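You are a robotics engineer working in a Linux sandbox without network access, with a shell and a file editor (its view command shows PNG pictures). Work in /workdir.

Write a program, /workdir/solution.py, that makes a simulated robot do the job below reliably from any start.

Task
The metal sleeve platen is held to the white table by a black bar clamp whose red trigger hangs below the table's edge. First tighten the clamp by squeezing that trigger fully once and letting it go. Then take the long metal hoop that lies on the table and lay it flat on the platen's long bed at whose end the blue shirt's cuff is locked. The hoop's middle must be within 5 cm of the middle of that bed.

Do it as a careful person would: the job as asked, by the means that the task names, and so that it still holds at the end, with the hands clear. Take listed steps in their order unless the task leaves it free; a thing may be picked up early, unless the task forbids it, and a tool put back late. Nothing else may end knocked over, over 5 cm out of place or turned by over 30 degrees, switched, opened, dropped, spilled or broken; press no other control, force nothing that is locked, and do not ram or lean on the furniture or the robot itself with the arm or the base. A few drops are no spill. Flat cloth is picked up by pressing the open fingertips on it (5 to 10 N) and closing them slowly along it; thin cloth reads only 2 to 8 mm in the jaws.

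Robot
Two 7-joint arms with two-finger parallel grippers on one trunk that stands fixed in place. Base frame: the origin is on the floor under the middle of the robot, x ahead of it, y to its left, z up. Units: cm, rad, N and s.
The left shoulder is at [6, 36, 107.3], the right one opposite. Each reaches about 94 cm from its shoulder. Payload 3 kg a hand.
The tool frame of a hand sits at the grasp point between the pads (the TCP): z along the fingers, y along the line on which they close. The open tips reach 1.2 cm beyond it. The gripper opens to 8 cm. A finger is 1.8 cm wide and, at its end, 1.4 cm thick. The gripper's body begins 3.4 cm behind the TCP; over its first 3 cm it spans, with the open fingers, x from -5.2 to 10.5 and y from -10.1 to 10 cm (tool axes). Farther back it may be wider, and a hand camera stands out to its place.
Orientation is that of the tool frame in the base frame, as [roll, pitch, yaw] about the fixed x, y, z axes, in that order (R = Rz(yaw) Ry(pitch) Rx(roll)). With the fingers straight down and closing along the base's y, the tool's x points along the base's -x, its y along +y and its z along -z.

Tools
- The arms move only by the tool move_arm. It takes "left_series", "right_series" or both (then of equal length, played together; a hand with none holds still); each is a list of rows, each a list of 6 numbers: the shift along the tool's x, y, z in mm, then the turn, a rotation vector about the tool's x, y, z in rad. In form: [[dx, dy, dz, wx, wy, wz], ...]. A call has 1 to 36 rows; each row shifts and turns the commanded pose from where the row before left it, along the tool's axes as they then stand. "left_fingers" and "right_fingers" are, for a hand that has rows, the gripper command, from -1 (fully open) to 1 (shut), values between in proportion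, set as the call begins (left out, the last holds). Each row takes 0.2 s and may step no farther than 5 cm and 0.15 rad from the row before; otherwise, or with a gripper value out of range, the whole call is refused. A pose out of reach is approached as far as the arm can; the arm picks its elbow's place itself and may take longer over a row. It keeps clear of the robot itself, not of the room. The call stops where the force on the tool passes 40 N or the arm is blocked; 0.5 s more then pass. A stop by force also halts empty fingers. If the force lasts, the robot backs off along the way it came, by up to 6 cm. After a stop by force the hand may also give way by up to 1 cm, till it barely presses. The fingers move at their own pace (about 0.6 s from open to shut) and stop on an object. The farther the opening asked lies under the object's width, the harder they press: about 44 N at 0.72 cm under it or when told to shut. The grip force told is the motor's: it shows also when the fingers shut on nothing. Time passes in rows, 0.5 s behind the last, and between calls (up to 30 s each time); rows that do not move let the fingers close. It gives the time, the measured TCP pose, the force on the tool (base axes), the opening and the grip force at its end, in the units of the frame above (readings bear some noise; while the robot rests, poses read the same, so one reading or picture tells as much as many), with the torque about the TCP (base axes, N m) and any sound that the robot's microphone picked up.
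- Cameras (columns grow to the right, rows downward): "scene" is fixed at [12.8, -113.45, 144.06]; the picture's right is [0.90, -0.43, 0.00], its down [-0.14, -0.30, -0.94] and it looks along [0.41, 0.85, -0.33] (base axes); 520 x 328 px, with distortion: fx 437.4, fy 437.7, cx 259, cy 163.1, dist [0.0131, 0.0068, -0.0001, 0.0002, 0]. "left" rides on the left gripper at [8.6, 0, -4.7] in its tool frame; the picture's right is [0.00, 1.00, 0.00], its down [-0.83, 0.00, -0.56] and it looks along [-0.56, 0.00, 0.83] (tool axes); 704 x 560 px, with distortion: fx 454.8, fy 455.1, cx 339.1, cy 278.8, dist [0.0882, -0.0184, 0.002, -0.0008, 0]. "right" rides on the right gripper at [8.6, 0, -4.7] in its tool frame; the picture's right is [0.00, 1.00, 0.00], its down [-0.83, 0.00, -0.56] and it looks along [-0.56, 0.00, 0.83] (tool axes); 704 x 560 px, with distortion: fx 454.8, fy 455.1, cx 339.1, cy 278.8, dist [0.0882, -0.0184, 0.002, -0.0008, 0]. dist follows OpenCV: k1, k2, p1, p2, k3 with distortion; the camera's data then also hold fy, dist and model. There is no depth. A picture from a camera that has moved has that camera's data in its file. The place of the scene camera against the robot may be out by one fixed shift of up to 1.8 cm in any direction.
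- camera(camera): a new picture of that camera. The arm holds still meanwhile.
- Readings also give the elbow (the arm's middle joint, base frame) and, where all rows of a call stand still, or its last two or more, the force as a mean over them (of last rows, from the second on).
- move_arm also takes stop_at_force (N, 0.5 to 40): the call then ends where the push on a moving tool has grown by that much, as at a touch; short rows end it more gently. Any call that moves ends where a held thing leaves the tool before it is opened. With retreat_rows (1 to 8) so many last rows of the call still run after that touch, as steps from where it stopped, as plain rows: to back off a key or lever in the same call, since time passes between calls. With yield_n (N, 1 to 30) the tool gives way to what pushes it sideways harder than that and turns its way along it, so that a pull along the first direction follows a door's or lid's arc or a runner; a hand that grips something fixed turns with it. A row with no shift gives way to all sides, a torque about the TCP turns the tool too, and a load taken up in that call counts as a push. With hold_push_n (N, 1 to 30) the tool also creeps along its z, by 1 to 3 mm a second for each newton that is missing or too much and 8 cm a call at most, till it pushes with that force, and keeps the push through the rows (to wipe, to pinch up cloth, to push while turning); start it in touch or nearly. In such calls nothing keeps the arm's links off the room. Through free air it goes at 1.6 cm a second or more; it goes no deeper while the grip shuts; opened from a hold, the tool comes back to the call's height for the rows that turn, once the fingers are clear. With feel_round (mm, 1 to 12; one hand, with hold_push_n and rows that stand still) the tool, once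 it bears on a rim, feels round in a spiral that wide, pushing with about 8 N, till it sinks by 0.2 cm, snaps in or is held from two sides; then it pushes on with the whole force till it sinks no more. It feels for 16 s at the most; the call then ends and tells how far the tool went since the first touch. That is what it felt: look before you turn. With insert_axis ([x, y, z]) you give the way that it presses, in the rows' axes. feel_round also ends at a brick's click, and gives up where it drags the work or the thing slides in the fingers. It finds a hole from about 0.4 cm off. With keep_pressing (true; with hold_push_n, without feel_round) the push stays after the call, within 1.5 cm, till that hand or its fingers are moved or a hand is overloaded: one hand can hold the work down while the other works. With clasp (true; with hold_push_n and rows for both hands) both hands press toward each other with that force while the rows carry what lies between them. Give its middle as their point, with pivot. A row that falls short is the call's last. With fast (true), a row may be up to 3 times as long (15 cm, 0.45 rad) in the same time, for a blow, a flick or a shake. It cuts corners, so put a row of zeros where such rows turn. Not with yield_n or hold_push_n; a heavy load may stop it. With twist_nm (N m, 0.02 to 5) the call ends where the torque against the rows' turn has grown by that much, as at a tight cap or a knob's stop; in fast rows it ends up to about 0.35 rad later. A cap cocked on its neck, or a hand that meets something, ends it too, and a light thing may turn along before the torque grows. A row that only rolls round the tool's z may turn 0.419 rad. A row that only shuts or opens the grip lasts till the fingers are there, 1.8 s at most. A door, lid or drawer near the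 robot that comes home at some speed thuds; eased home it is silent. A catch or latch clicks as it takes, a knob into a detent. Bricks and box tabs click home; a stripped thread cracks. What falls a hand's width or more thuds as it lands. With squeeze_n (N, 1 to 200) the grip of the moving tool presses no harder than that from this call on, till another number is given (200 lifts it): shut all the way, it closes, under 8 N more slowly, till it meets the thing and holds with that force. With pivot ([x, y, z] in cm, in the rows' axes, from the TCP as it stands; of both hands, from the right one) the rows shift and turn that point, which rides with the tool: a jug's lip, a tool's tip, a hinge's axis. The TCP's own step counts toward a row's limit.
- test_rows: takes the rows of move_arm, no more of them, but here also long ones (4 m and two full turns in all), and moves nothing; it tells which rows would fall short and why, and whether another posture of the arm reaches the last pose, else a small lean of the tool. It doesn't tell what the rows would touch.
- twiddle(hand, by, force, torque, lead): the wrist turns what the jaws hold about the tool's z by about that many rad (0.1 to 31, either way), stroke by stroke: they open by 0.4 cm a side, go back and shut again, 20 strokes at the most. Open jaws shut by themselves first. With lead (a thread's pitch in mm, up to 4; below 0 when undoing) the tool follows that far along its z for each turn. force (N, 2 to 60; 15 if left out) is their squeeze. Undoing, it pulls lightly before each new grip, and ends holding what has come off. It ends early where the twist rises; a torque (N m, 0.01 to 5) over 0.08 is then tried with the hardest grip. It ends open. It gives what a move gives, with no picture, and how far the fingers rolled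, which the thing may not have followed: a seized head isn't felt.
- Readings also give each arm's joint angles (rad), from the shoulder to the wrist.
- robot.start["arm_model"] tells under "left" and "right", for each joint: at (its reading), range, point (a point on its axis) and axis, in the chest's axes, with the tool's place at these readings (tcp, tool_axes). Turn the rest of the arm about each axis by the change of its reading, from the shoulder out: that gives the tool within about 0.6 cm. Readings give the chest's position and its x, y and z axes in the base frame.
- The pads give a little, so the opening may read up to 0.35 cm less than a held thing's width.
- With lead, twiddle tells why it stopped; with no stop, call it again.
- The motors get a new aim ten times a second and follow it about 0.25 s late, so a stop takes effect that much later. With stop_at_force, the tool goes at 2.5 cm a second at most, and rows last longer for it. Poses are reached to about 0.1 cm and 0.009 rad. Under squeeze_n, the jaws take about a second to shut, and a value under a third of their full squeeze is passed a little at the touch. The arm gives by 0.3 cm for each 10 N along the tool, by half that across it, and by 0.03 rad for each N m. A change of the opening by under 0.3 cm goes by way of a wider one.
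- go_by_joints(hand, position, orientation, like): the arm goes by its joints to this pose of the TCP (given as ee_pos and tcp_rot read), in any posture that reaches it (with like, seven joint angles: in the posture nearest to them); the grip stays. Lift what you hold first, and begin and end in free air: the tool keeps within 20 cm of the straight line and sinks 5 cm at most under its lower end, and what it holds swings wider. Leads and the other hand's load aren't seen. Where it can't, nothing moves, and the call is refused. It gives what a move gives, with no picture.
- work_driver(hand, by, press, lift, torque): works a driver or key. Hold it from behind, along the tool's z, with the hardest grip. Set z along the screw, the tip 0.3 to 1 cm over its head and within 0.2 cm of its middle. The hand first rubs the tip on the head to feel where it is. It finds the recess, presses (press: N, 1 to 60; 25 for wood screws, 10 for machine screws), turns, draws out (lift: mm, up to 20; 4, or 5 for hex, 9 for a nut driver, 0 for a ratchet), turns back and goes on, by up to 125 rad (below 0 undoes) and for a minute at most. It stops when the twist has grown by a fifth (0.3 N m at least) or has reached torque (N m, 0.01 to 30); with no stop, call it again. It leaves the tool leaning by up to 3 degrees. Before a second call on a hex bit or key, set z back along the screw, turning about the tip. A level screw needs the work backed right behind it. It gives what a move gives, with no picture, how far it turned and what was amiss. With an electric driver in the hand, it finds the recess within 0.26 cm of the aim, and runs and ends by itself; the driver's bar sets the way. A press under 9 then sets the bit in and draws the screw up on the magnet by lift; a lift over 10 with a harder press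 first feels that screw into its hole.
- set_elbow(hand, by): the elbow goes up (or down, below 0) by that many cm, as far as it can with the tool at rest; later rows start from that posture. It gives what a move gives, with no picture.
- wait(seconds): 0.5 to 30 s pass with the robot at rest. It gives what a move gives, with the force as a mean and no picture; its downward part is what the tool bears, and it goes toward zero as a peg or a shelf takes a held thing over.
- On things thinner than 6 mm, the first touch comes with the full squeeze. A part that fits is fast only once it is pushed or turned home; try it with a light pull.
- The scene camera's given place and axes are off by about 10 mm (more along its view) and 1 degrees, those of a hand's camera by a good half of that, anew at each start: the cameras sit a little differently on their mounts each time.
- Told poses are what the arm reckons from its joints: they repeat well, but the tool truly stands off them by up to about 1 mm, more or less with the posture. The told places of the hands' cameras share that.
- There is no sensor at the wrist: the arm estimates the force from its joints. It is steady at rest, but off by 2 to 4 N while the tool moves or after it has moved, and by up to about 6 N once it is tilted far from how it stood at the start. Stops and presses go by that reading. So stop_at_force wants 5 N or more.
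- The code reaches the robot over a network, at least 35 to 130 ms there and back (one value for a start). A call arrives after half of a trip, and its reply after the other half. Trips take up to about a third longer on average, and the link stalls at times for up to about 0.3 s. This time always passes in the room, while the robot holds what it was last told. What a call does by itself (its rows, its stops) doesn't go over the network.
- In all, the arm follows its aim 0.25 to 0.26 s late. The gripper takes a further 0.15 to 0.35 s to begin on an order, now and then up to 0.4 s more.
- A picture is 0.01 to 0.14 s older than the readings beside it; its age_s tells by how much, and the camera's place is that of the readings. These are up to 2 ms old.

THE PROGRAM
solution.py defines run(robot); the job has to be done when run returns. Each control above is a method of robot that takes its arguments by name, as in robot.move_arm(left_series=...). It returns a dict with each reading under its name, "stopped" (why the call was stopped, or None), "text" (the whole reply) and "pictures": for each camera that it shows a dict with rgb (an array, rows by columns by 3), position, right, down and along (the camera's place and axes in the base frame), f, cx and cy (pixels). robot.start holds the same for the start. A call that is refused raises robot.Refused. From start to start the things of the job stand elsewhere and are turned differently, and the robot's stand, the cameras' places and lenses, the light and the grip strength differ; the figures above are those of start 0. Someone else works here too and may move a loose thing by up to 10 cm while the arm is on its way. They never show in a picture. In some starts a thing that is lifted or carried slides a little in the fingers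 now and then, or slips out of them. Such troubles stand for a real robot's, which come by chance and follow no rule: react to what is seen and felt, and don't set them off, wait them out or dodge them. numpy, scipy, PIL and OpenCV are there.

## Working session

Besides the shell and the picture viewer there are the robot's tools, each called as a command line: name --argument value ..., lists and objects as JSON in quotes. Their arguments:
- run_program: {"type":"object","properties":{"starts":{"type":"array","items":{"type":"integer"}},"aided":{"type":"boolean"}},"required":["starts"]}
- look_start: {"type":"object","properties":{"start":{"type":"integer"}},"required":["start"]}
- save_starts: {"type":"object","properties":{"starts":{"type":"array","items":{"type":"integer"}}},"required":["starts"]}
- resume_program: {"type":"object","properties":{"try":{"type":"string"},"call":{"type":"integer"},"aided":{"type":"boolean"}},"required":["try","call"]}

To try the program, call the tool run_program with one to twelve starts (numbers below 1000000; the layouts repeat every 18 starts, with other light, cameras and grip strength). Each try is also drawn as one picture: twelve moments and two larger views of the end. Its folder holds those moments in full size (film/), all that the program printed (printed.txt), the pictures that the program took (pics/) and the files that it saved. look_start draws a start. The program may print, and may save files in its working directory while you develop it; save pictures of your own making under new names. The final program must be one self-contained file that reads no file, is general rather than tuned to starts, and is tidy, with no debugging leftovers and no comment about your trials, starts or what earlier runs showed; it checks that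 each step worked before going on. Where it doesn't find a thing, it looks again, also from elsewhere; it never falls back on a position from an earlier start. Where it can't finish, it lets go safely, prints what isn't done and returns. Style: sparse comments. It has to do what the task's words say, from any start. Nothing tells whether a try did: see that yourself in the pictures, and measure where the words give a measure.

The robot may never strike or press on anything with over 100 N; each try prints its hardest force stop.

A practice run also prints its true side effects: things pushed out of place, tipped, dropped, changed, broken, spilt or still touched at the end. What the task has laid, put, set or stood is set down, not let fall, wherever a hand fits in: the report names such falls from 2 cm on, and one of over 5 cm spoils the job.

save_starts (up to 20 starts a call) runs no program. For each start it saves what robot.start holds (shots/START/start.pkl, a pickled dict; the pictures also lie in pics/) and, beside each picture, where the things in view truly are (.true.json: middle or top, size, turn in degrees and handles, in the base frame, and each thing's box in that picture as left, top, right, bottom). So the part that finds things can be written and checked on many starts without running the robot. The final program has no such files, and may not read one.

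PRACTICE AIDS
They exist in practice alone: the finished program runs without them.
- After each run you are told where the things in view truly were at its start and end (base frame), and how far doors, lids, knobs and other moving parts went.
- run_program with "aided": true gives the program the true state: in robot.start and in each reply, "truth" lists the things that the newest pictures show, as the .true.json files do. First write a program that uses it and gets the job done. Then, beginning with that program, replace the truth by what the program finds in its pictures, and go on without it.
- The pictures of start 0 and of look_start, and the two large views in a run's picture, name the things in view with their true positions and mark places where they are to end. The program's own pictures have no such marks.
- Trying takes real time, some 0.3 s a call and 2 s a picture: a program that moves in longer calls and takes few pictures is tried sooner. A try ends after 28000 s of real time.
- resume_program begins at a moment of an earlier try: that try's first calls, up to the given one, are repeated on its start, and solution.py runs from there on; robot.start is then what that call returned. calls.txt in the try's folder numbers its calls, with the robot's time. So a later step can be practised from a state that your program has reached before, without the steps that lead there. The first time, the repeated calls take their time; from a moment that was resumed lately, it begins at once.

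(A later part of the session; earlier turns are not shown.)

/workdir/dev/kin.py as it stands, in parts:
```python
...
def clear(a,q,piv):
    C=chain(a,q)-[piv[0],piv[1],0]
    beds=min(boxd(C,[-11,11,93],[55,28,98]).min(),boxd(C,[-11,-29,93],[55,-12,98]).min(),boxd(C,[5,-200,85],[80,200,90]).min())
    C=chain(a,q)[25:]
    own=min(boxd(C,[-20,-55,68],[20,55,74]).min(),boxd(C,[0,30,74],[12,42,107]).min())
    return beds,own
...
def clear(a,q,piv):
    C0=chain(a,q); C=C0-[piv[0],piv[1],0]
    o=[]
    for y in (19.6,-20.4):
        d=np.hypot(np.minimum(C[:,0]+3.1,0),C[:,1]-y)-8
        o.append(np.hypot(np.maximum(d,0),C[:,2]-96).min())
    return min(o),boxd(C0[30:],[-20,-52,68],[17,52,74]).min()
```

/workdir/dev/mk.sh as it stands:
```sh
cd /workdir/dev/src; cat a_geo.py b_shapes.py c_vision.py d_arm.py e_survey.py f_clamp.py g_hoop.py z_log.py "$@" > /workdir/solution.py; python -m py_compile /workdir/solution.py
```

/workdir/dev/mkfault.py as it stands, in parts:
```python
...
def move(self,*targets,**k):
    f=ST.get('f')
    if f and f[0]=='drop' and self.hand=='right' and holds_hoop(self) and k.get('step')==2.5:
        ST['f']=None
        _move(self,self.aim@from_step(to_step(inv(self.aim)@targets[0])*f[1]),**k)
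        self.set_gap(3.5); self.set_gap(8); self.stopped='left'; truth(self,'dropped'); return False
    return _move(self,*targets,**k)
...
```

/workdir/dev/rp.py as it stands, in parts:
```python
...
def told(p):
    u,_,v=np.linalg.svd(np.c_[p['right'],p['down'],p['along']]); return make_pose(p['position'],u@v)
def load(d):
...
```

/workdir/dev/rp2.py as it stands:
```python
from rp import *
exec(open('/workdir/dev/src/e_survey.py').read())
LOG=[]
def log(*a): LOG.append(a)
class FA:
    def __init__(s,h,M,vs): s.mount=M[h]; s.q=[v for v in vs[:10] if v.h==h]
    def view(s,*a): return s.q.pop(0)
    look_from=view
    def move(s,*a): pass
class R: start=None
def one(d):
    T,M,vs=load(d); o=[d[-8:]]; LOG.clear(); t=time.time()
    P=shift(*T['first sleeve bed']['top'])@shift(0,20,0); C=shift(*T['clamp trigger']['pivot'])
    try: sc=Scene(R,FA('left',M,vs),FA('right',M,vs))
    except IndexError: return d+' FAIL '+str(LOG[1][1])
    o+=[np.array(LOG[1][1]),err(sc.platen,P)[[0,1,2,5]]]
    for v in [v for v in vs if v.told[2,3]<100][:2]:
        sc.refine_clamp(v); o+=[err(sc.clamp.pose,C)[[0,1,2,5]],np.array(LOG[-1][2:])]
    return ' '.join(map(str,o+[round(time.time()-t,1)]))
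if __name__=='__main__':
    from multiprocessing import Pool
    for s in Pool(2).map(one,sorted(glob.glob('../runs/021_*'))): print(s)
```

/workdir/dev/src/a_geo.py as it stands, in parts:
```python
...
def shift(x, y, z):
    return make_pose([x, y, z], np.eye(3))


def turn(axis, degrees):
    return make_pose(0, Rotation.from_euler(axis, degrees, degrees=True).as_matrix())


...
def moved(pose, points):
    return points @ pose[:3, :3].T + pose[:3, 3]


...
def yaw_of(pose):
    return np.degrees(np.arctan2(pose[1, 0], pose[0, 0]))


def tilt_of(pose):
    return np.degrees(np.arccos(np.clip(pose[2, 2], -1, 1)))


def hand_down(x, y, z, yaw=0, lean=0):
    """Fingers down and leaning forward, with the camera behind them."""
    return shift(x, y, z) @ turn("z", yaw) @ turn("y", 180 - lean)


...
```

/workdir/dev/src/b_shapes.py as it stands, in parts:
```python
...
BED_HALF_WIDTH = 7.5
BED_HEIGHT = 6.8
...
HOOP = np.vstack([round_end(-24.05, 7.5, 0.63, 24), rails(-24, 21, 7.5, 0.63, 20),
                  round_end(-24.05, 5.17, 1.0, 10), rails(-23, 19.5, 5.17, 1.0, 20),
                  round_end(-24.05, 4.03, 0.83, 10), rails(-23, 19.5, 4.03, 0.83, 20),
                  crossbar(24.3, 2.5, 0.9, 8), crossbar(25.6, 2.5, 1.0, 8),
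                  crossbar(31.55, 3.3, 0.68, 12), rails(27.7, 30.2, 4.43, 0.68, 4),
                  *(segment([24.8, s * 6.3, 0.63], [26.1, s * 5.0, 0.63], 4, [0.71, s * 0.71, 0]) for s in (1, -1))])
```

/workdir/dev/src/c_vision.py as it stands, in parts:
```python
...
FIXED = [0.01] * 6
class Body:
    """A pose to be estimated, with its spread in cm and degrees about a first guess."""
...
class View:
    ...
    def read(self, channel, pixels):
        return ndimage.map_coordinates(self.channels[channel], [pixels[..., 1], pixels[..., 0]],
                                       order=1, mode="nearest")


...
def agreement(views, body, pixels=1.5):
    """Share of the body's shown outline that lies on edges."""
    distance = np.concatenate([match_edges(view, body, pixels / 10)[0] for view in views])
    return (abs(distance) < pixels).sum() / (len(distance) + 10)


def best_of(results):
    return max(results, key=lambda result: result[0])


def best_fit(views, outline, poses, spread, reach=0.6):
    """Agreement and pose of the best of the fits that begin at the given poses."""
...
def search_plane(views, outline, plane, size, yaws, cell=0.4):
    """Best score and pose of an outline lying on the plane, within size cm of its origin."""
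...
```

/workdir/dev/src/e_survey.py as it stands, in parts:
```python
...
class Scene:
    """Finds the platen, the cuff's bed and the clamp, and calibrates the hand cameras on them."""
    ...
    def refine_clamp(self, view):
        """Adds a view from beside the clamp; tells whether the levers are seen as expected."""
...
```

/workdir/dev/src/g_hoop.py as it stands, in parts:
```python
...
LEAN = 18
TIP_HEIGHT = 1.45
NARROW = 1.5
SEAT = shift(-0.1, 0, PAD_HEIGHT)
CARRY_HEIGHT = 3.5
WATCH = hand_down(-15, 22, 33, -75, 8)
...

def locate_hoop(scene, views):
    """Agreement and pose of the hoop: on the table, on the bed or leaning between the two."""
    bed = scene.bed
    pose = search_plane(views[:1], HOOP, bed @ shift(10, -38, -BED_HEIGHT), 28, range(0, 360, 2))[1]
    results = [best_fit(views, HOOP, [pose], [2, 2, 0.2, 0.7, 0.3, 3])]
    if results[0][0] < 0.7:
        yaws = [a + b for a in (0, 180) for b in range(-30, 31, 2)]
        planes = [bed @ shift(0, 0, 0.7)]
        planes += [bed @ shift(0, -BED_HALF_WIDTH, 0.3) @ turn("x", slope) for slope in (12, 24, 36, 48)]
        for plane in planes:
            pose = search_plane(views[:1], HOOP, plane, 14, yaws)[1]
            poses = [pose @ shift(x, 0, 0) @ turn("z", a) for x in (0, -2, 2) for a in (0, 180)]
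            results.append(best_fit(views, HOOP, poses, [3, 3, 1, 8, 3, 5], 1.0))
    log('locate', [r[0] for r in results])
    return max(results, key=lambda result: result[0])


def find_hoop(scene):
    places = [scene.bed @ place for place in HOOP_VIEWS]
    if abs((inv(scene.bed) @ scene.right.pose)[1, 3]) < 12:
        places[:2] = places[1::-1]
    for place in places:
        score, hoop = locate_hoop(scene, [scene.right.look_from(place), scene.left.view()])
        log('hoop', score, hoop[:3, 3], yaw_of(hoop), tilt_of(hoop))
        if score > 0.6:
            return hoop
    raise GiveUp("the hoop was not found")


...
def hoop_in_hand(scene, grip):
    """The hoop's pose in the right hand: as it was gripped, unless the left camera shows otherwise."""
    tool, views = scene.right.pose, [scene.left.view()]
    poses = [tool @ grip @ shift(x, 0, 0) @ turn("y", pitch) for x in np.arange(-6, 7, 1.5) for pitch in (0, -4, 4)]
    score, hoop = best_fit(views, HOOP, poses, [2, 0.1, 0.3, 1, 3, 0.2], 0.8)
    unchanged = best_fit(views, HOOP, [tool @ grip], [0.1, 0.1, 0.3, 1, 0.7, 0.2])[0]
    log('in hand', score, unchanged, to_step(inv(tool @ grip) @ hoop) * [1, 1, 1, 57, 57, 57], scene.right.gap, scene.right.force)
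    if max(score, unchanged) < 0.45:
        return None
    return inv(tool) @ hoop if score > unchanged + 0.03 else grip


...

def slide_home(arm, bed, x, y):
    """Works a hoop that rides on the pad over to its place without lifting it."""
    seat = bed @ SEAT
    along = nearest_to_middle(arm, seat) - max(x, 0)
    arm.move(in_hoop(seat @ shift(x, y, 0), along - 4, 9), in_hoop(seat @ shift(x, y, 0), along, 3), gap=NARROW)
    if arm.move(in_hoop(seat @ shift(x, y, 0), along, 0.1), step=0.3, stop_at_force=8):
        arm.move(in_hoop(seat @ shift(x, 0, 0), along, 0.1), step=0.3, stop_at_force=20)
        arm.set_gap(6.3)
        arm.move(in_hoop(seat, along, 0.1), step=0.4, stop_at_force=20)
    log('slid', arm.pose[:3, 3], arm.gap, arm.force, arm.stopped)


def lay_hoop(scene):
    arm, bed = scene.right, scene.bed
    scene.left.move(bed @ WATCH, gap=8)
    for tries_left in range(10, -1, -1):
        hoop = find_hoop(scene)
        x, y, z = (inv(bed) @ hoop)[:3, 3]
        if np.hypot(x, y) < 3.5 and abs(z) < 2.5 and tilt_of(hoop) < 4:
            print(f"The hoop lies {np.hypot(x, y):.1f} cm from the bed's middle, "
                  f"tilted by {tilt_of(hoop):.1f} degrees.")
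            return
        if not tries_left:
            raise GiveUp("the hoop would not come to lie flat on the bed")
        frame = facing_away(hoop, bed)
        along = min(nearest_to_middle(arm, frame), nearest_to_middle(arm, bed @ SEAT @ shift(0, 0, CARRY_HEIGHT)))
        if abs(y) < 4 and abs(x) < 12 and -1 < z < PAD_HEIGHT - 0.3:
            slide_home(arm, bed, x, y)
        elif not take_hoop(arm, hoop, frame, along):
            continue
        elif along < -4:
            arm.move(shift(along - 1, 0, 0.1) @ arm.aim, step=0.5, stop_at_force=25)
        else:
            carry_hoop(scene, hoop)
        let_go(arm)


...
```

View /workdir/dev/o.png

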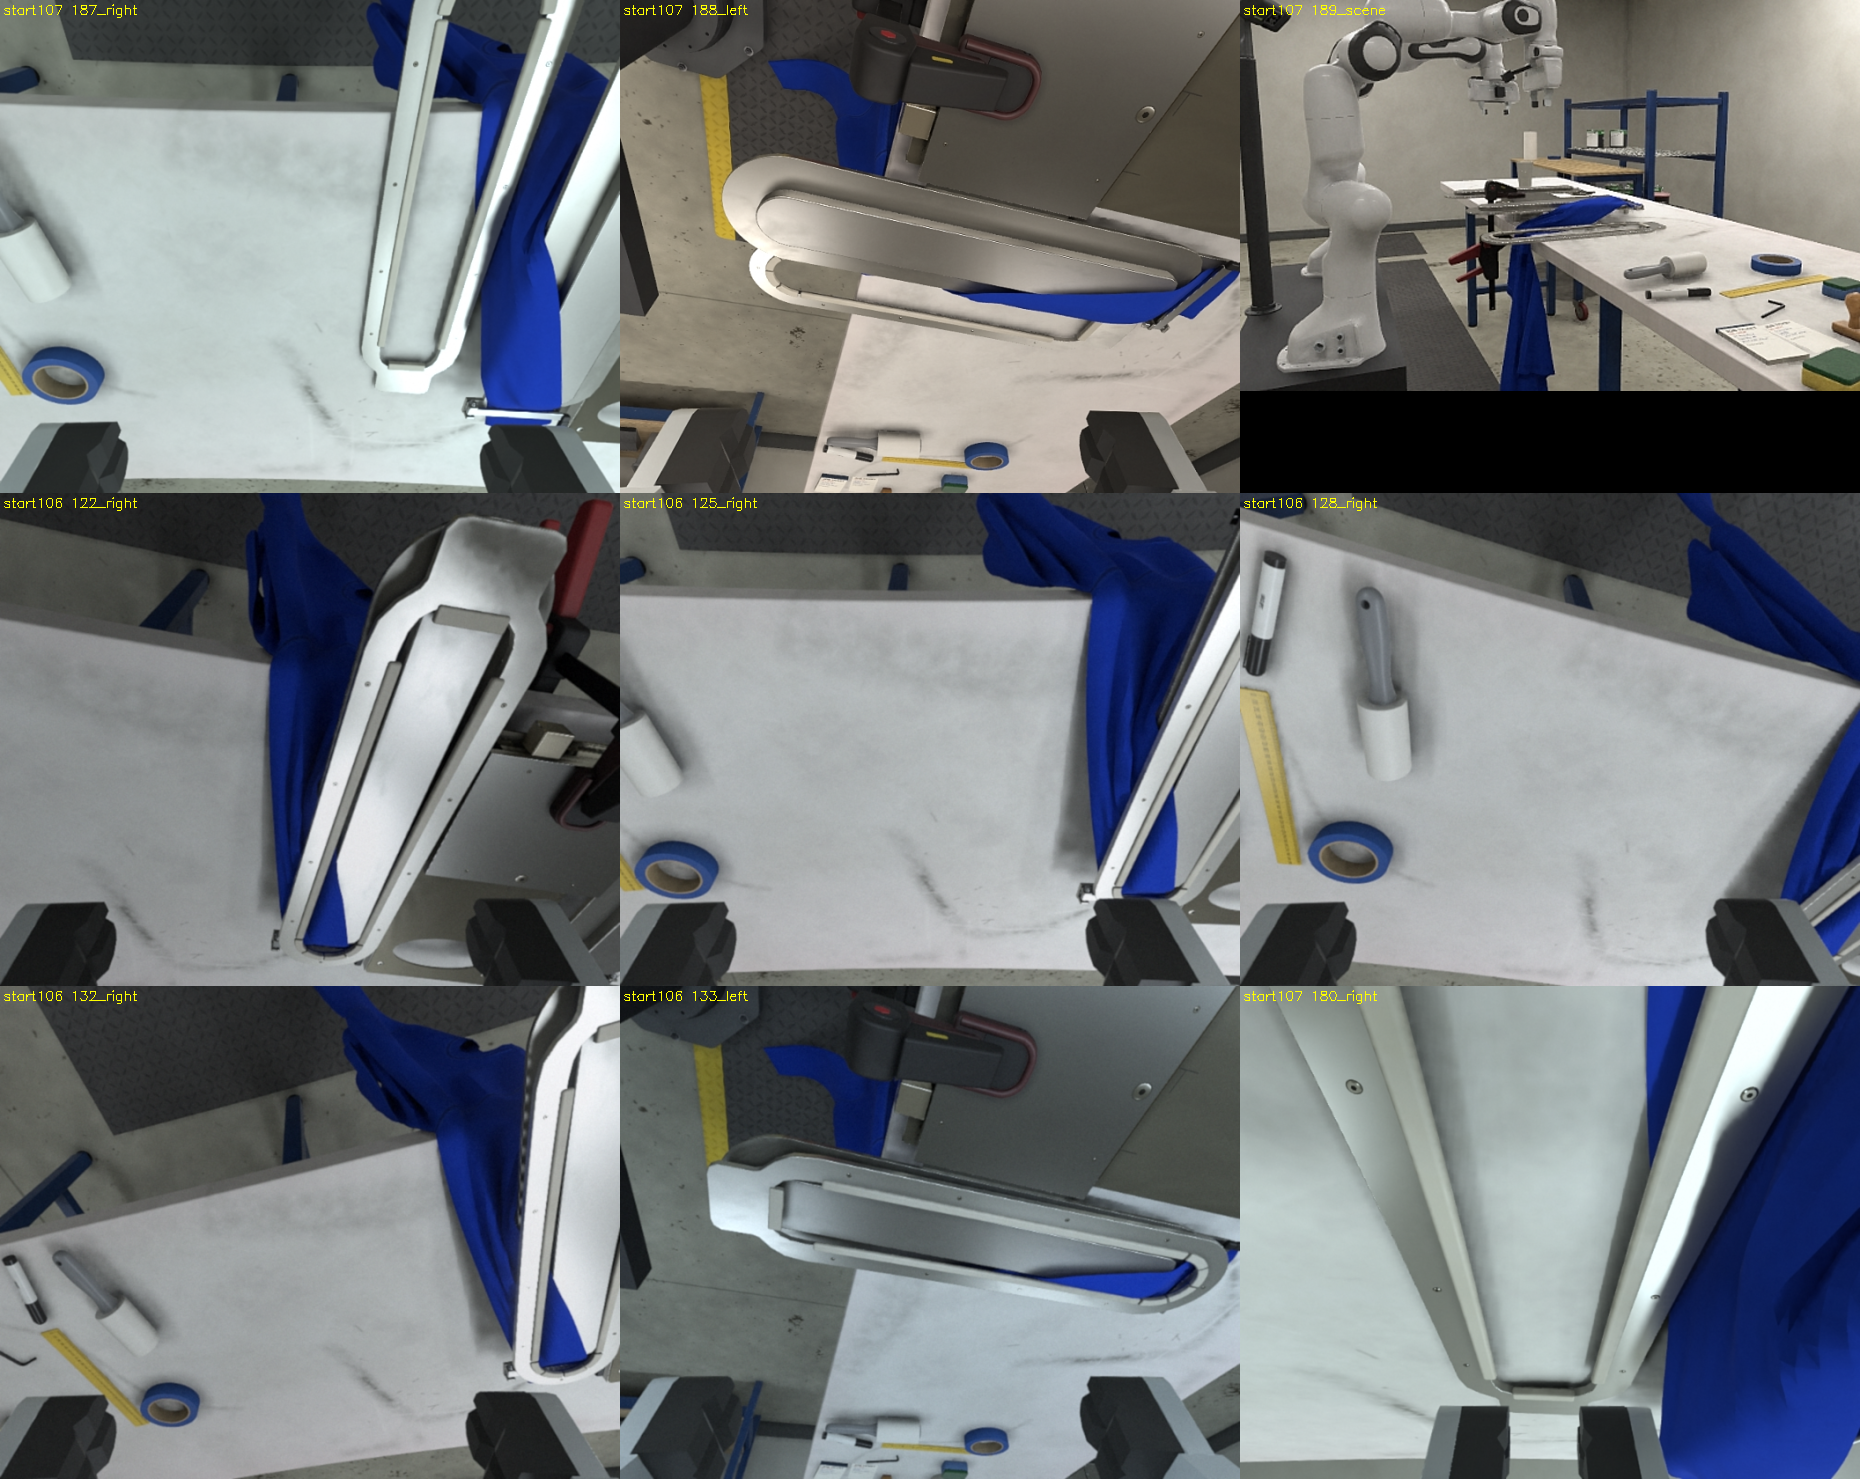

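```bash
cd /workdir/dev && python - <<'E'
def sub(f,a,b):
    s=open('src/'+f).read(); assert s.count(a)==1,(f,a); open('src/'+f,'w').write(s.replace(a,b))
s=open('src/g_hoop.py').read()
a=s.index("def locate_hoop"); b=s.index("def find_hoop")
s=s[:a]+'''def locate_hoop(bed, views):
    """Agreement and pose of the hoop: on the table, on the bed or leaning between the two."""
    pose = search_plane(views[:1], HOOP, bed @ shift(10, -36, -BED_HEIGHT), 30, range(0, 360, 2))[1]
    results = [best_fit(views, HOOP, [pose], [2, 2, 0.2, 0.7, 0.3, 3])]
    planes = [bed @ shift(0, 0, z) for z in (0.6, 1.3)]
    planes += [bed @ shift(0, 0, 1) @ turn("x", roll) for roll in (-8, 8)]
    planes += [bed @ shift(0, -BED_HALF_WIDTH, 0.3) @ turn("x", roll) for roll in (12, 24, 36, 48)]
    for plane in planes:
        if best_of(results)[0] > 0.75:
            break
        pose = search_plane(views[:1], HOOP, plane, 14, [a + b for a in (0, 180) for b in range(-30, 31, 2)])[1]
        poses = [pose @ shift(x, 0, 0) @ turn("y", pitch) @ turn("z", yaw)
                 for x in (0, -2, 2) for pitch in (0, -2, 2) for yaw in (0, 180)]
        results.append(best_fit(views, HOOP, poses, [3, 3, 1, 8, 3, 5], 1.0))
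    log('locate', [r[0] for r in results])
    return best_of(results)


'''+s[b:]
s=s.replace("locate_hoop(scene, [","locate_hoop(scene.bed, [")
open('src/g_hoop.py','w').write(s)
E
cat > rp4.py <<'E'
from rp2 import *
exec(open('/workdir/dev/src/g_hoop.py').read())
def cal(d):
    T,M,vs=load(d)
    if not os.path.exists(d+'/cal.pkl'):
        sc=Scene(R,FA('left',M,vs),FA('right',M,vs))
        for v in [v for v in vs if v.told[2,3]<100][:2]: sc.refine_clamp(v)
        pickle.dump((sc.bed,M['left'].pose,M['right'].pose),open(d+'/cal.pkl','wb'))
    bed,M['left'].pose,M['right'].pose=pickle.load(open(d+'/cal.pkl','rb'))
    return T,bed,vs
def one(d):
    T,bed,vs=cal(d); o=[d[-12:]]
    pairs=[(a,b) for a,b in zip(vs[12:],vs[13:]) if a.h=='right' and b.h=='left' and int(b.name[:3])==int(a.name[:3])+1]
    pairs.append((vs[4],pairs[0][1])); pairs.append((vs[6],pairs[0][1]))
    for p in pairs[-7:]:
        LOG.clear(); t=time.time(); s,h=locate_hoop(bed,list(p)); r=inv(bed)@h
        o+=['\n ',p[0].name,np.array(LOG[0][1]),r[:3,3],round(yaw_of(r)),round(tilt_of(h),1),np.array([agreement([v],Body(h,FIXED,HOOP)) for v in p]),round(time.time()-t,1)]
    return ' '.join(map(str,o))
if __name__=='__main__':
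    from multiprocessing import Pool
    for s in Pool(2).map(one,sum([sorted(glob.glob('../runs/'+g)) for g in sys.argv[1:]],[])): print(s)
E
python rp4.py '025_*' '021_start10[0456]' 021_start34
```

```text
025_start101 
  065_right [0.83] [ 11.25 -40.38  -6.43] 28 0.5 [0.94 0.66] 0.3 
  087_right [0.76] [  6.19 -24.42  -6.61] 17 0.5 [0.92 0.56] 0.3 
  110_right [0.28 0.86] [ 0.59 -0.28  0.62] 0 1.1 [0.81 0.88] 0.9 
  008_right [0.26 0.36 0.3  0.37 0.41 0.36 0.27 0.3  0.32] [-2.37  0.47  1.12] -180 7.9 [0.32 0.46] 6.0 
  013_right [0.3  0.33 0.31 0.43 0.34 0.37 0.37 0.37 0.36] [-0.15 -0.88  0.83] 0 4.4 [0.47 0.38] 5.1
025_start102 
  065_right [0.87] [  8.66 -26.81  -6.83] -175 0.2 [0.92 0.78] 0.3 
  087_right [0.49 0.5  0.5  0.56 0.34 0.36 0.52 0.82] [  2.98 -11.06  -2.35] 180 35.9 [0.86 0.75] 4.5 
  110_right [0.33 0.83] [-0.03 -0.25  0.81] 180 1.7 [0.8  0.83] 0.9 
  008_right [0.9] [  8.9  -26.89  -6.88] -174 0.3 [0.85 0.89] 0.3 
  013_right [0.89] [  8.82 -26.84  -6.86] -175 0.3 [0.84 0.89] 0.3
025_start103 
  065_right [0.91] [  5.23 -40.    -6.84] -27 0.1 [0.95 0.83] 0.3 
  089_right [0.27 0.82] [ 1.68 -0.13  0.83] -1 1.8 [0.77 0.83] 0.9 
  008_right [0.23 0.27 0.35 0.35 0.37 0.31 0.23 0.26 0.25] [-2.22  0.63  1.11] -180 7.5 [0.28 0.43] 6.2 
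  013_right [0.27 0.34 0.27 0.37 0.34 0.3  0.33 0.34 0.33] [-0.13 -0.82  0.91] 1 5.1 [0.48 0.26] 5.2
025_start106 
  099_right [0.93] [ 17.17 -36.1   -6.76] -177 0.1 [0.88 0.93] 0.3 
  122_right [0.27 0.85] [ 0.12 -0.18  0.88] 180 1.8 [0.78 0.89] 0.9 
  125_right [0.33 0.29 0.22 0.23 0.27 0.28 0.27 0.45 0.33] [ -6.05 -10.75  -2.14] 3 41.3 [0.36 0.5 ] 4.6 
  128_right [0.25 0.21 0.28 0.25 0.22 0.29 0.29 0.45 0.35] [ 11.02 -13.56  -5.04] 15 41.6 [0.18 0.6 ] 4.1 
  132_right [0.3  0.85] [ 0.13 -0.16  0.89] 180 1.9 [0.73 0.88] 0.8 
  008_right [0.75] [ 17.74 -32.07  -6.83] -178 1.9 [0.63 0.81] 0.3 
  013_right [0.25 0.35 0.29 0.38 0.33 0.31 0.33 0.33 0.34] [-1.96 -0.77  0.71] 0 4.5 [0.37 0.36] 5.2
025_start107 
  143_right [0.73 0.3  0.26 0.25 0.34 0.32 0.45 0.38 0.53] [  0.97 -16.62  -6.7 ] 0 0.8 [0.89 0.56] 4.9 
  154_right [0.74 0.34 0.26 0.25 0.36 0.31 0.4  0.37 0.53] [  0.97 -16.62  -6.7 ] 0 0.9 [0.92 0.55] 4.7 
  165_right [0.75 0.3  0.31 0.25 0.35 0.29 0.37 0.38 0.55] [  0.97 -16.64  -6.69] 0 0.9 [0.93 0.56] 4.8 
  176_right [0.75] [  0.96 -16.66  -6.69] 0 0.9 [0.93 0.58] 0.3 
  187_right [0.74 0.29 0.32 0.24 0.38 0.33 0.43 0.39 0.52] [  0.96 -16.64  -6.7 ] 0 0.8 [0.92 0.55] 4.7 
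  008_right [0.69 0.37 0.33 0.37 0.29 0.32 0.26 0.37 0.28] [ 13.08 -32.83  -6.8 ] 3 2.1 [0.62 0.71] 6.2 
  013_right [0.26 0.46 0.33 0.33 0.38 0.3  0.35 0.34 0.31] [0.04 0.77 0.69] 2 2.8 [0.27 0.58] 5.0
025_start109 
  067_right [0.88] [  6.81 -42.92  -6.91] -8 0.3 [0.92 0.8 ] 0.3 
  089_right [0.26 0.84] [ 0.36 -0.26  0.46] 0 1.0 [0.86 0.79] 0.9 
  008_right [0.22 0.39 0.3  0.38 0.37 0.3  0.24 0.29 0.3 ] [-1.38  0.68  0.69] 0 0.3 [0.3  0.46] 6.1 
  013_right [0.27 0.34 0.27 0.39 0.38 0.32 0.33 0.32 0.34] [-1.92 -0.76  0.7 ] -180 4.4 [0.41 0.35] 5.1
021_start100 
  065_right [0.95] [  6.09 -39.14  -6.76] -16 0.2 [0.92 0.94] 0.3 
  087_right [0.24 0.92] [ 0.5  -0.09  1.15] 0 2.4 [0.89 0.91] 1.0 
  008_right [0.26 0.4  0.31 0.37 0.4  0.36 0.28 0.28 0.31] [0.25 0.53 1.01] 0 8.4 [0.29 0.5 ] 6.4 
  013_right [0.31 0.4  0.31 0.39 0.38 0.34 0.36 0.35 0.35] [-0.04 -1.04  0.51] -2 2.6 [0.42 0.36] 5.3
021_start104 
  065_right [0.78] [ 11.76 -27.86  -6.75] -162 0.1 [0.84 0.67] 0.3 
  087_right [0.27 0.82] [ 0.18 -0.35  0.83] -180 2.2 [0.83 0.77] 0.9 
  008_right [0.75 0.38 0.38 0.38 0.39 0.31 0.26 0.29 0.34] [ 10.73 -28.12  -6.7 ] -161 0.3 [0.85 0.64] 5.9 
  013_right [0.85] [ 11.95 -27.91  -6.79] -162 0.4 [0.79 0.86] 0.3
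021_start105 
  065_right [0.92] [  5.35 -27.62  -6.87] 179 0.1 [0.89 0.91] 0.3 
  087_right [0.24 0.86] [ 0.12 -0.31  0.82] 180 1.8 [0.83 0.85] 0.9 
  008_right [0.89] [  5.4  -27.77  -6.94] 179 0.2 [0.81 0.9 ] 0.3 
  013_right [0.88] [  5.37 -27.72  -6.91] 179 0.1 [0.8 0.9] 0.3
021_start106 
  065_right [0.78] [ 17.01 -33.27  -6.73] -177 0.5 [0.76 0.77] 0.3 
  087_right [0.28 0.67 0.91] [ 0.36 -0.23  1.24] 180 0.6 [0.88 0.9 ] 1.5 
  008_right [0.71 0.26 0.32 0.34 0.29 0.29 0.24 0.4  0.28] [ 17.06 -32.18  -6.87] -177 1.8 [0.67 0.7 ] 6.2 
  013_right [0.25 0.34 0.3  0.39 0.36 0.31 0.34 0.34 0.33] [-1.89 -0.78  0.72] -180 4.4 [0.41 0.36] 5.1
/021_start34 
  065_right [0.86] [ 17.63 -33.22  -6.77] -177 0.1 [0.89 0.79] 0.3 
  087_right [0.35 0.86] [ 0.19 -0.29  0.89] 180 1.8 [0.8  0.89] 0.9 
  008_right [0.75 0.34 0.42 0.38 0.45 0.34 0.33 0.33 0.36] [ 17.9  -32.37  -7.03] -178 1.8 [0.63 0.79] 5.8 
  013_right [0.31 0.36 0.32 0.42 0.39 0.35 0.37 0.42 0.37] [-12.88  -4.09   2.58] 177 41.5 [0.32 0.49] 5.1
```

```bash
cd /workdir/dev && python - <<'E'
def sub(f,a,b):
    s=open('src/'+f).read(); assert s.count(a)==1,(f,a); open('src/'+f,'w').write(s.replace(a,b))
sub('g_hoop.py','CARRY_HEIGHT = 3.5','CARRY_HEIGHT = 3.0\nHAND_ROOM = 5.0')
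sub('g_hoop.py','for x in np.arange(-6, 7, 1.5) for pitch in (0, -4, 4)]','for x in range(-12, 13) for pitch in (0, -4, 4)]')
sub('g_hoop.py','''def slide_home(''','''def pull_clear(arm, frame, along, way):
    """Draws the hoop out from beside the bed, with the hand leaning away from the bed's edge."""
    hook = frame @ shift(along, 0, TIP_HEIGHT) @ turn("x", 25) @ hand_down(0, 0, 0, lean=LEAN)
    if arm.move(shift(-4, -3, 14) @ hook, shift(0, 0, 3) @ hook, step=2.5, gap=NARROW):
        arm.move(hook, step=0.25, stop_at_force=6)
        log('hook', (inv(frame) @ arm.pose)[:3, 3], arm.force)
        start = shift(0, 0, 0.2) @ arm.pose
        arm.move(start, shift(*way) @ start, step=0.5, stop_at_force=25)
        log('pulled', (inv(frame) @ arm.pose)[:3, 3], arm.force, arm.stopped)


def slide_home(''')
sub('g_hoop.py','''        if abs(y) < 4 and abs(x) < 12''','''        room = -BED_HALF_WIDTH - moved(inv(bed) @ hoop, HOOP[:, :3])[:, 1].max()
        if z < 1.5 - BED_HEIGHT and room < HAND_ROOM:
            pull_clear(arm, frame, along, (room - HAND_ROOM - 6) * bed[:3, 1])
        elif abs(y) < 4 and abs(x) < 12''')
E
python mkfault.py "{107:('drop',.85),100:('place',0,-2.2,0),104:('place',0,-5,0),111:('place',5,0,0),105:('place',-5,1.5,4)}"
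```

```text
(no output)
```

run_program --starts '[107,100,104,111,105]' --aided true

```text
start 107: the program ran to its end; ended at 155 s after 91 calls; force stops 0; side effects: none; picture: runs/026_start107/film.png
truly, at the start (base frame, cm): clamp trigger middle [48.7, 29.6, 69.1], turned to -0.0 degrees (shut 0.0, open 24.0); sleeve hoop middle [88.7, -24.8, 90.6], turned 3.0 degrees; first sleeve bed top [74.3, 9.2, 96.8], turned 0.0 degrees; bar clamp middle [62.2, 29.6, 79.1], turned 0.0 degrees; sleeve platen middle [77.3, 29.1, 94.1], turned 0.0 degrees; clamp release button middle [54.3, 27.4, 80.6], slid to -0.0 (shut 0.0, open 0.6); clamp jaw middle [55.9, 29.6, 77.4], slid to 0.05 (shut 0.0, open -10.5)
truly, at the end (base frame, cm): clamp trigger middle [48.7, 29.6, 69.1], turned to -0.0 degrees (shut 0.0, open 24.0); sleeve hoop middle [75.4, 9.2, 98.2], turned -1.0 degrees; first sleeve bed top [74.3, 9.2, 96.8], turned 0.0 degrees; bar clamp middle [62.2, 29.6, 79.1], turned 0.0 degrees; sleeve platen middle [77.3, 29.1, 94.1], turned 0.0 degrees
truly, parts that move: clamp trigger turns from 0 (shut) to 24 (open) degrees: -0 at the start, -0 to 24 on the way, -0 at the end; clamp release button slides from 0 (shut) to 6 (open) mm: -0 at the start, -0 to -0 on the way, -0 at the end; clamp jaw slides from 0 (shut) to -105 (open) mm: 0.5 at the start, 0.5 to 0.7 on the way, 0.7 at the end; first cuff lock turns from 0 (shut) to 100 (open) degrees: 0.7 at the start, 0.7 to 0.7 on the way, 0.7 at the end
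('drop', 0.85)
The trigger was squeezed to its stop and has sprung back.
The hoop lies 1.0 cm from the bed's middle, tilted by 1.7 degrees.

start 100: the program ran to its end; ended at 143 s after 84 calls; force stops 0; side effects: none; picture: runs/026_start100/film.png
truly, at the start (base frame, cm): clamp trigger middle [53.7, 29.6, 69.1], turned to -0.0 degrees (shut 0.0, open 24.0); sleeve hoop middle [85.4, -29.8, 90.6], turned -16.0 degrees; first sleeve bed top [79.3, 9.2, 96.8], turned 0.0 degrees; bar clamp middle [67.2, 29.6, 79.1], turned 0.0 degrees; sleeve platen middle [82.3, 29.1, 94.1], turned 0.0 degrees; clamp release button middle [59.3, 27.4, 80.6], slid to -0.0 (shut 0.0, open 0.6); clamp jaw middle [60.9, 29.6, 77.4], slid to 0.05 (shut 0.0, open -10.5)
truly, at the end (base frame, cm): clamp trigger middle [53.7, 29.6, 69.1], turned to -0.0 degrees (shut 0.0, open 24.0); sleeve hoop middle [79.3, 8.9, 98.2], turned -2.0 degrees; first sleeve bed top [79.3, 9.2, 96.8], turned 0.0 degrees; bar clamp middle [67.2, 29.6, 79.1], turned 0.0 degrees; sleeve platen middle [82.3, 29.1, 94.1], turned 0.0 degrees
truly, parts that move: clamp trigger turns from 0 (shut) to 24 (open) degrees: -0 at the start, -0 to 24 on the way, -0 at the end; clamp release button slides from 0 (shut) to 6 (open) mm: -0 at the start, -0 to -0 on the way, -0 at the end; clamp jaw slides from 0 (shut) to -105 (open) mm: 0.5 at the start, 0.5 to 0.7 on the way, 0.7 at the end; first cuff lock turns from 0 (shut) to 100 (open) degrees: 0.7 at the start, 0.7 to 0.7 on the way, 0.7 at the end
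('place', 0, -2.2, 0)
The trigger was squeezed to its stop and has sprung back.
The hoop lies 0.3 cm from the bed's middle, tilted by 2.0 degrees.

start 104: the program ran to its end; ended at 155 s after 92 calls; force stops 0; side effects: none; picture: runs/026_start104/film.png
truly, at the start (base frame, cm): clamp trigger middle [53.7, 24.6, 69.1], turned to -0.0 degrees (shut 0.0, open 24.0); sleeve hoop middle [91.1, -23.8, 90.6], turned -162.0 degrees; first sleeve bed top [79.3, 4.2, 96.8], turned 0.0 degrees; bar clamp middle [67.2, 24.6, 79.1], turned 0.0 degrees; sleeve platen middle [82.3, 24.1, 94.1], turned 0.0 degrees
truly, at the end (base frame, cm): clamp trigger middle [53.7, 24.6, 69.1], turned to -0.0 degrees (shut 0.0, open 24.0); sleeve hoop middle [79.3, 4.1, 98.3], turned 179.0 degrees; first sleeve bed top [79.3, 4.2, 96.8], turned 0.0 degrees; bar clamp middle [67.2, 24.6, 79.1], turned 0.0 degrees; sleeve platen middle [82.3, 24.1, 94.1], turned 0.0 degrees
truly, parts that move: clamp trigger turns from 0 (shut) to 24 (open) degrees: -0 at the start, -0 to 24 on the way, -0 at the end; clamp release button slides from 0 (shut) to 6 (open) mm: -0 at the start, -0 to -0 on the way, -0 at the end; clamp jaw slides from 0 (shut) to -105 (open) mm: 0.5 at the start, 0.5 to 0.7 on the way, 0.7 at the end; first cuff lock turns from 0 (shut) to 100 (open) degrees: 0.7 at the start, 0.7 to 0.7 on the way, 0.7 at the end
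('place', 0, -5, 0)
The trigger was squeezed to its stop and has sprung back.
The hoop lies 0.1 cm from the bed's middle, tilted by 2.0 degrees.

start 111: the program ran to its end; ended at 116 s after 74 calls; force stops 0; side effects: none; picture: runs/026_start111/film.png
truly, at the start (base frame, cm): clamp trigger middle [53.7, 24.6, 69.1], turned to -0.0 degrees (shut 0.0, open 24.0); sleeve hoop middle [85.5, -30.4, 90.6], turned -12.0 degrees; first sleeve bed top [79.3, 4.2, 96.8], turned 0.0 degrees; bar clamp middle [67.2, 24.6, 79.1], turned 0.0 degrees; sleeve platen middle [82.3, 24.1, 94.1], turned 0.0 degrees; clamp release button middle [59.3, 22.4, 80.6], slid to -0.0 (shut 0.0, open 0.6); clamp jaw middle [60.9, 24.6, 77.4], slid to 0.05 (shut 0.0, open -10.5)
truly, at the end (base frame, cm): clamp trigger middle [53.7, 24.6, 69.1], turned to -0.0 degrees (shut 0.0, open 24.0); sleeve hoop middle [80.9, 3.9, 98.2], turned 0.0 degrees; first sleeve bed top [79.3, 4.2, 96.8], turned 0.0 degrees; bar clamp middle [67.2, 24.6, 79.1], turned 0.0 degrees; sleeve platen middle [82.3, 24.1, 94.1], turned 0.0 degrees
truly, parts that move: clamp trigger turns from 0 (shut) to 24 (open) degrees: -0 at the start, -0 to 24 on the way, -0 at the end; clamp release button slides from 0 (shut) to 6 (open) mm: -0 at the start, -0 to -0 on the way, -0 at the end; clamp jaw slides from 0 (shut) to -105 (open) mm: 0.5 at the start, 0.5 to 0.7 on the way, 0.7 at the end; first cuff lock turns from 0 (shut) to 100 (open) degrees: 0.7 at the start, 0.7 to 0.7 on the way, 0.7 at the end
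('place', 5, 0, 0)
The trigger was squeezed to its stop and has sprung back.
The hoop lies 1.7 cm from the bed's middle, tilted by 1.8 degrees.

start 105: the program ran to its end; ended at 139 s after 85 calls; force stops 0; side effects: none; picture: runs/026_start105/film.png
truly, at the start (base frame, cm): clamp trigger middle [53.7, 19.6, 69.1], turned to -0.0 degrees (shut 0.0, open 24.0); sleeve hoop middle [84.6, -28.5, 90.6], turned 179.0 degrees; first sleeve bed top [79.3, -0.8, 96.8], turned 0.0 degrees; bar clamp middle [67.2, 19.6, 79.1], turned 0.0 degrees; sleeve platen middle [82.3, 19.1, 94.1], turned 0.0 degrees; clamp release button middle [59.3, 17.4, 80.6], slid to -0.0 (shut 0.0, open 0.6)
truly, at the end (base frame, cm): clamp trigger middle [53.7, 19.6, 69.1], turned to -0.0 degrees (shut 0.0, open 24.0); sleeve hoop middle [75.8, -0.9, 98.2], turned -179.0 degrees; first sleeve bed top [79.3, -0.8, 96.8], turned 0.0 degrees; bar clamp middle [67.2, 19.6, 79.1], turned 0.0 degrees; sleeve platen middle [82.3, 19.1, 94.1], turned 0.0 degrees
truly, parts that move: clamp trigger turns from 0 (shut) to 24 (open) degrees: -0 at the start, -0 to 24 on the way, -0 at the end; clamp release button slides from 0 (shut) to 6 (open) mm: -0 at the start, -0 to -0 on the way, -0 at the end; clamp jaw slides from 0 (shut) to -105 (open) mm: 0.5 at the start, 0.5 to 0.7 on the way, 0.7 at the end; first cuff lock turns from 0 (shut) to 100 (open) degrees: 0.7 at the start, 0.7 to 0.7 on the way, 0.7 at the end
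('place', -5, 1.5, 4)
The trigger was squeezed to its stop and has sprung back.
The hoop lies 3.5 cm from the bed's middle, tilted by 2.1 degrees.
```

```bash
cd /workdir/runs && for s in 107 100 104 105; do echo "== $s"; sed -n '/dropped\|^down/,$p' 026_start$s/log.txt | grep -v "^locate\|^let go" | cut -c1-130 | head -22; done
```

```text
== 107
TRUE dropped [76.1, -2.1, 95.0] -1.0 [90.0, 99.9]
hoop 0.86 [76.06, -1.83, 94.6] -0.78 36.54
TRUE found [76.1, -2.1, 95.0] -1.0 [90.0, 99.9]
close 0.61 [-0.07, 0.1, 0.11, -0.0, 0.0, 0.0] 0.0
touch [76.2, -2.25, 95.19] -0.73 [0.8, -2.8, 0.8]
spread 5.15 [0.5, -3.4, -1.3]
in hand 0.74 0.74 [0.12, 0.02, -0.03, 0.32, -0.05, -0.05] 5.52 [2.1, -1.2, -7.3]
in hand 0.85 0.86 [0.17, 0.08, -0.03, 0.31, 0.01, -0.05] 5.52 [1.3, -4.8, -5.9]
down [74.82, 9.35, 99.74] 179.22 [-1.6, 0.4, -6.9] 5.5 click 
hoop 0.91 [75.32, 9.18, 97.62] -1.21 1.75
TRUE found [75.4, 9.2, 98.2] -1.0 [96.8, 99.7]
== 100
down [79.42, 7.01, 99.89] 179.91 [-0.5, -0.6, -6.8] 5.45  
PREPARED
hoop 0.91 [79.2, 6.82, 97.82] -0.37 8.72
TRUE found [79.1, 6.8, 98.5] 0.0 [96.8, 100.3]
slid [77.2, 8.87, 99.72] 5.42 [-5.2, -5.6, 1.0] 
hoop 0.85 [79.31, 8.89, 97.45] -1.13 2.03
TRUE found [79.3, 8.9, 98.2] -2.0 [96.7, 99.8]
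== 104
down [79.04, -1.01, 100.07] 179.91 [0.7, 0.3, -6.0] 5.53  
PREPARED
hoop 0.72 [79.0, -7.33, 93.94] 178.23 35.58
TRUE found [79.0, -7.6, 94.8] 179.0 [90.0, 99.7]
close 0.44 [0.08, -0.25, 0.1, 0.0, -0.0, 0.0] 0.0
touch [79.02, -7.85, 94.71] -0.52 [1.8, -1.4, 0.9]
spread 5.15 [1.4, -2.4, 2.7]
in hand 0.56 0.56 [-0.08, 0.07, 0.05, -0.71, -0.71, -0.08] 5.53 [0.8, -0.9, -8.9]
in hand 0.81 0.81 [-0.08, -0.01, 0.46, 1.24, -0.3, 0.1] 5.53 [1.2, -0.5, -8.6]
down [79.23, 4.14, 99.87] 179.91 [-0.5, -0.6, -6.5] 5.53  
hoop 0.76 [79.21, 3.96, 97.64] 179.28 1.99
TRUE found [79.3, 4.1, 98.3] 179.0 [96.8, 99.8]
== 105
down [74.32, 0.59, 99.76] -176.01 [-0.4, 0.1, -5.2] 5.62  
PREPARED
hoop 0.84 [74.22, 0.53, 97.81] -176.17 4.64
TRUE found [74.3, 0.6, 98.6] -176.0 [97.1, 100.0]
slid [75.62, -0.91, 99.76] 5.58 [-5.6, -2.3, 2.7] stopped in row 7 (right hand): the force on the tool changed by as muc
hoop 0.89 [75.83, -0.93, 97.49] -179.08 2.07
TRUE found [75.8, -0.9, 98.2] -179.0 [96.6, 99.8]
```

```bash
cd /workdir/dev && sed -i 's/np.hypot(x, y) < 3.5 and/np.hypot(x, y) < 4.2 and/' src/g_hoop.py && python mkfault.py "{107:('drop',.85),104:('drag',-3,8,0),29:('late',2,2,8),109:('drag',-6,-7,0),101:('drag',8,-5,0)}" && echo "CARRY_HEIGHT=3.5" >> ../solution.py
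```

```text
(no output)
```

run_program --starts '[107,104,29,109,101]' --aided true

```text
start 107: the program ran to its end; ended at 174 s after 101 calls; force stops 0; side effects: none; picture: runs/027_start107/film.png
truly, at the start (base frame, cm): clamp trigger middle [48.7, 29.6, 69.1], turned to -0.0 degrees (shut 0.0, open 24.0); sleeve hoop middle [88.7, -24.8, 90.6], turned 3.0 degrees; first sleeve bed top [74.3, 9.2, 96.8], turned 0.0 degrees; bar clamp middle [62.2, 29.6, 79.1], turned 0.0 degrees; sleeve platen middle [77.3, 29.1, 94.1], turned 0.0 degrees; clamp release button middle [54.3, 27.4, 80.6], slid to -0.0 (shut 0.0, open 0.6); clamp jaw middle [55.9, 29.6, 77.4], slid to 0.05 (shut 0.0, open -10.5)
truly, at the end (base frame, cm): clamp trigger middle [48.7, 29.6, 69.1], turned to -0.0 degrees (shut 0.0, open 24.0); sleeve hoop middle [74.7, 9.0, 97.8], turned -1.0 degrees; first sleeve bed top [74.3, 9.2, 96.8], turned 0.0 degrees; bar clamp middle [62.2, 29.6, 79.1], turned 0.0 degrees; sleeve platen middle [77.3, 29.1, 94.1], turned 0.0 degrees
truly, parts that move: clamp trigger turns from 0 (shut) to 24 (open) degrees: -0 at the start, -0 to 24 on the way, -0 at the end; clamp release button slides from 0 (shut) to 6 (open) mm: -0 at the start, -0 to -0 on the way, -0 at the end; clamp jaw slides from 0 (shut) to -105 (open) mm: 0.5 at the start, 0.5 to 0.7 on the way, 0.7 at the end; first cuff lock turns from 0 (shut) to 100 (open) degrees: 0.7 at the start, 0.7 to 0.7 on the way, 0.7 at the end
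('drop', 0.85)
The trigger was squeezed to its stop and has sprung back.
The hoop lies 0.4 cm from the bed's middle, tilted by 0.9 degrees.

start 104: the program ran to its end; ended at 169 s after 96 calls; force stops 0; side effects: none; picture: runs/027_start104/film.png
truly, at the start (base frame, cm): clamp trigger middle [53.7, 24.6, 69.1], turned to -0.0 degrees (shut 0.0, open 24.0); sleeve hoop middle [91.1, -23.8, 90.6], turned -162.0 degrees; first sleeve bed top [79.3, 4.2, 96.8], turned 0.0 degrees; bar clamp middle [67.2, 24.6, 79.1], turned 0.0 degrees; sleeve platen middle [82.3, 24.1, 94.1], turned 0.0 degrees
truly, at the end (base frame, cm): clamp trigger middle [53.7, 24.6, 69.1], turned to -0.0 degrees (shut 0.0, open 24.0); sleeve hoop middle [79.1, 3.9, 98.3], turned 180.0 degrees; first sleeve bed top [79.3, 4.2, 96.8], turned 0.0 degrees; bar clamp middle [67.2, 24.6, 79.1], turned 0.0 degrees; sleeve platen middle [82.3, 24.1, 94.1], turned 0.0 degrees
truly, parts that move: clamp trigger turns from 0 (shut) to 24 (open) degrees: -0 at the start, -0 to 24 on the way, -0 at the end; clamp release button slides from 0 (shut) to 6 (open) mm: -0 at the start, -0 to -0 on the way, -0 at the end; clamp jaw slides from 0 (shut) to -105 (open) mm: 0.5 at the start, 0.5 to 0.7 on the way, 0.7 at the end; first cuff lock turns from 0 (shut) to 100 (open) degrees: 0.7 at the start, 0.7 to 0.7 on the way, 0.7 at the end
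('drag', -3, 8, 0)
The trigger was squeezed to its stop and has sprung back.
The hoop lies 0.4 cm from the bed's middle, tilted by 1.6 degrees.

start 29: the program ran to its end; ended at 282 s after 173 calls; force stops 0; side effects: none; picture: runs/027_start29/film.png
truly, at the start (base frame, cm): clamp trigger middle [53.7, 19.6, 69.1], turned to -0.0 degrees (shut 0.0, open 24.0); sleeve hoop middle [90.8, -41.1, 90.6], turned 28.0 degrees; first sleeve bed top [79.3, -0.8, 96.8], turned 0.0 degrees; bar clamp middle [67.2, 19.6, 79.1], turned 0.0 degrees; sleeve platen middle [82.3, 19.1, 94.1], turned 0.0 degrees; clamp release button middle [59.3, 17.4, 80.6], slid to -0.0 (shut 0.0, open 0.6); clamp jaw middle [60.9, 19.6, 77.4], slid to 0.05 (shut 0.0, open -10.5)
truly, at the end (base frame, cm): clamp trigger middle [53.7, 19.6, 69.1], turned to -0.0 degrees (shut 0.0, open 24.0); sleeve hoop middle [90.8, -41.1, 90.6], turned 28.0 degrees; first sleeve bed top [79.3, -0.8, 96.8], turned 0.0 degrees; bar clamp middle [67.2, 19.6, 79.1], turned 0.0 degrees; sleeve platen middle [82.3, 19.1, 94.1], turned 0.0 degrees
truly, parts that move: clamp trigger turns from 0 (shut) to 24 (open) degrees: -0 at the start, -0 to 24 on the way, -0 at the end; clamp release button slides from 0 (shut) to 6 (open) mm: -0 at the start, -0 to -0 on the way, -0 at the end; clamp jaw slides from 0 (shut) to -105 (open) mm: 0.5 at the start, 0.5 to 0.7 on the way, 0.7 at the end; first cuff lock turns from 0 (shut) to 100 (open) degrees: 0.7 at the start, 0.7 to 0.7 on the way, 0.7 at the end
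('late', 2, 2, 8)
The trigger was squeezed to its stop and has sprung back.
The hoop is not on the bed: the hoop would not come to lie flat on the bed.

start 109: the program ran to its end; ended at 148 s after 87 calls; force stops 0; side effects: none; picture: runs/027_start109/film.png
truly, at the start (base frame, cm): clamp trigger middle [48.7, 24.6, 69.1], turned to -0.0 degrees (shut 0.0, open 24.0); sleeve hoop middle [81.2, -38.7, 90.6], turned -8.0 degrees; first sleeve bed top [74.3, 4.2, 96.8], turned 0.0 degrees; bar clamp middle [62.2, 24.6, 79.1], turned 0.0 degrees; sleeve platen middle [77.3, 24.1, 94.1], turned 0.0 degrees; clamp release button middle [54.3, 22.4, 80.6], slid to -0.0 (shut 0.0, open 0.6)
truly, at the end (base frame, cm): clamp trigger middle [48.7, 24.6, 69.1], turned to -0.0 degrees (shut 0.0, open 24.0); sleeve hoop middle [74.0, 4.3, 98.1], turned 0.0 degrees; first sleeve bed top [74.3, 4.2, 96.8], turned 0.0 degrees; bar clamp middle [62.2, 24.6, 79.1], turned 0.0 degrees; sleeve platen middle [77.3, 24.1, 94.1], turned 0.0 degrees
truly, parts that move: clamp trigger turns from 0 (shut) to 24 (open) degrees: -0 at the start, -0 to 24 on the way, -0 at the end; clamp release button slides from 0 (shut) to 6 (open) mm: -0 at the start, -0 to -0 on the way, -0 at the end; clamp jaw slides from 0 (shut) to -105 (open) mm: 0.5 at the start, 0.5 to 0.7 on the way, 0.7 at the end; first cuff lock turns from 0 (shut) to 100 (open) degrees: 0.7 at the start, 0.7 to 0.7 on the way, 0.7 at the end
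('drag', -6, -7, 0)
The trigger was squeezed to its stop and has sprung back.
The hoop lies 0.2 cm from the bed's middle, tilted by 1.5 degrees.

start 101: the program ran to its end; ended at 173 s after 100 calls; force stops 0; side effects: none; picture: runs/027_start101/film.png
truly, at the start (base frame, cm): clamp trigger middle [53.7, 19.6, 69.1], turned to -0.0 degrees (shut 0.0, open 24.0); sleeve hoop middle [90.8, -41.1, 90.6], turned 28.0 degrees; first sleeve bed top [79.3, -0.8, 96.8], turned 0.0 degrees; bar clamp middle [67.2, 19.6, 79.1], turned 0.0 degrees; sleeve platen middle [82.3, 19.1, 94.1], turned 0.0 degrees; clamp release button middle [59.3, 17.4, 80.6], slid to -0.0 (shut 0.0, open 0.6); clamp jaw middle [60.9, 19.6, 77.4], slid to 0.05 (shut 0.0, open -10.5)
truly, at the end (base frame, cm): clamp trigger middle [53.7, 19.6, 69.1], turned to -0.0 degrees (shut 0.0, open 24.0); sleeve hoop middle [79.6, -0.9, 97.9], turned -1.0 degrees; first sleeve bed top [79.3, -0.8, 96.8], turned 0.0 degrees; bar clamp middle [67.2, 19.6, 79.1], turned 0.0 degrees; sleeve platen middle [82.3, 19.1, 94.1], turned 0.0 degrees
truly, parts that move: clamp trigger turns from 0 (shut) to 24 (open) degrees: -0 at the start, -0 to 24 on the way, -0 at the end; clamp release button slides from 0 (shut) to 6 (open) mm: -0 at the start, -0 to -0 on the way, -0 at the end; clamp jaw slides from 0 (shut) to -105 (open) mm: 0.5 at the start, 0.5 to 0.7 on the way, 0.7 at the end; first cuff lock turns from 0 (shut) to 100 (open) degrees: 0.7 at the start, 0.7 to 0.7 on the way, 0.7 at the end
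('drag', 8, -5, 0)
The trigger was squeezed to its stop and has sprung back.
The hoop lies 0.6 cm from the bed's middle, tilted by 1.3 degrees.
```

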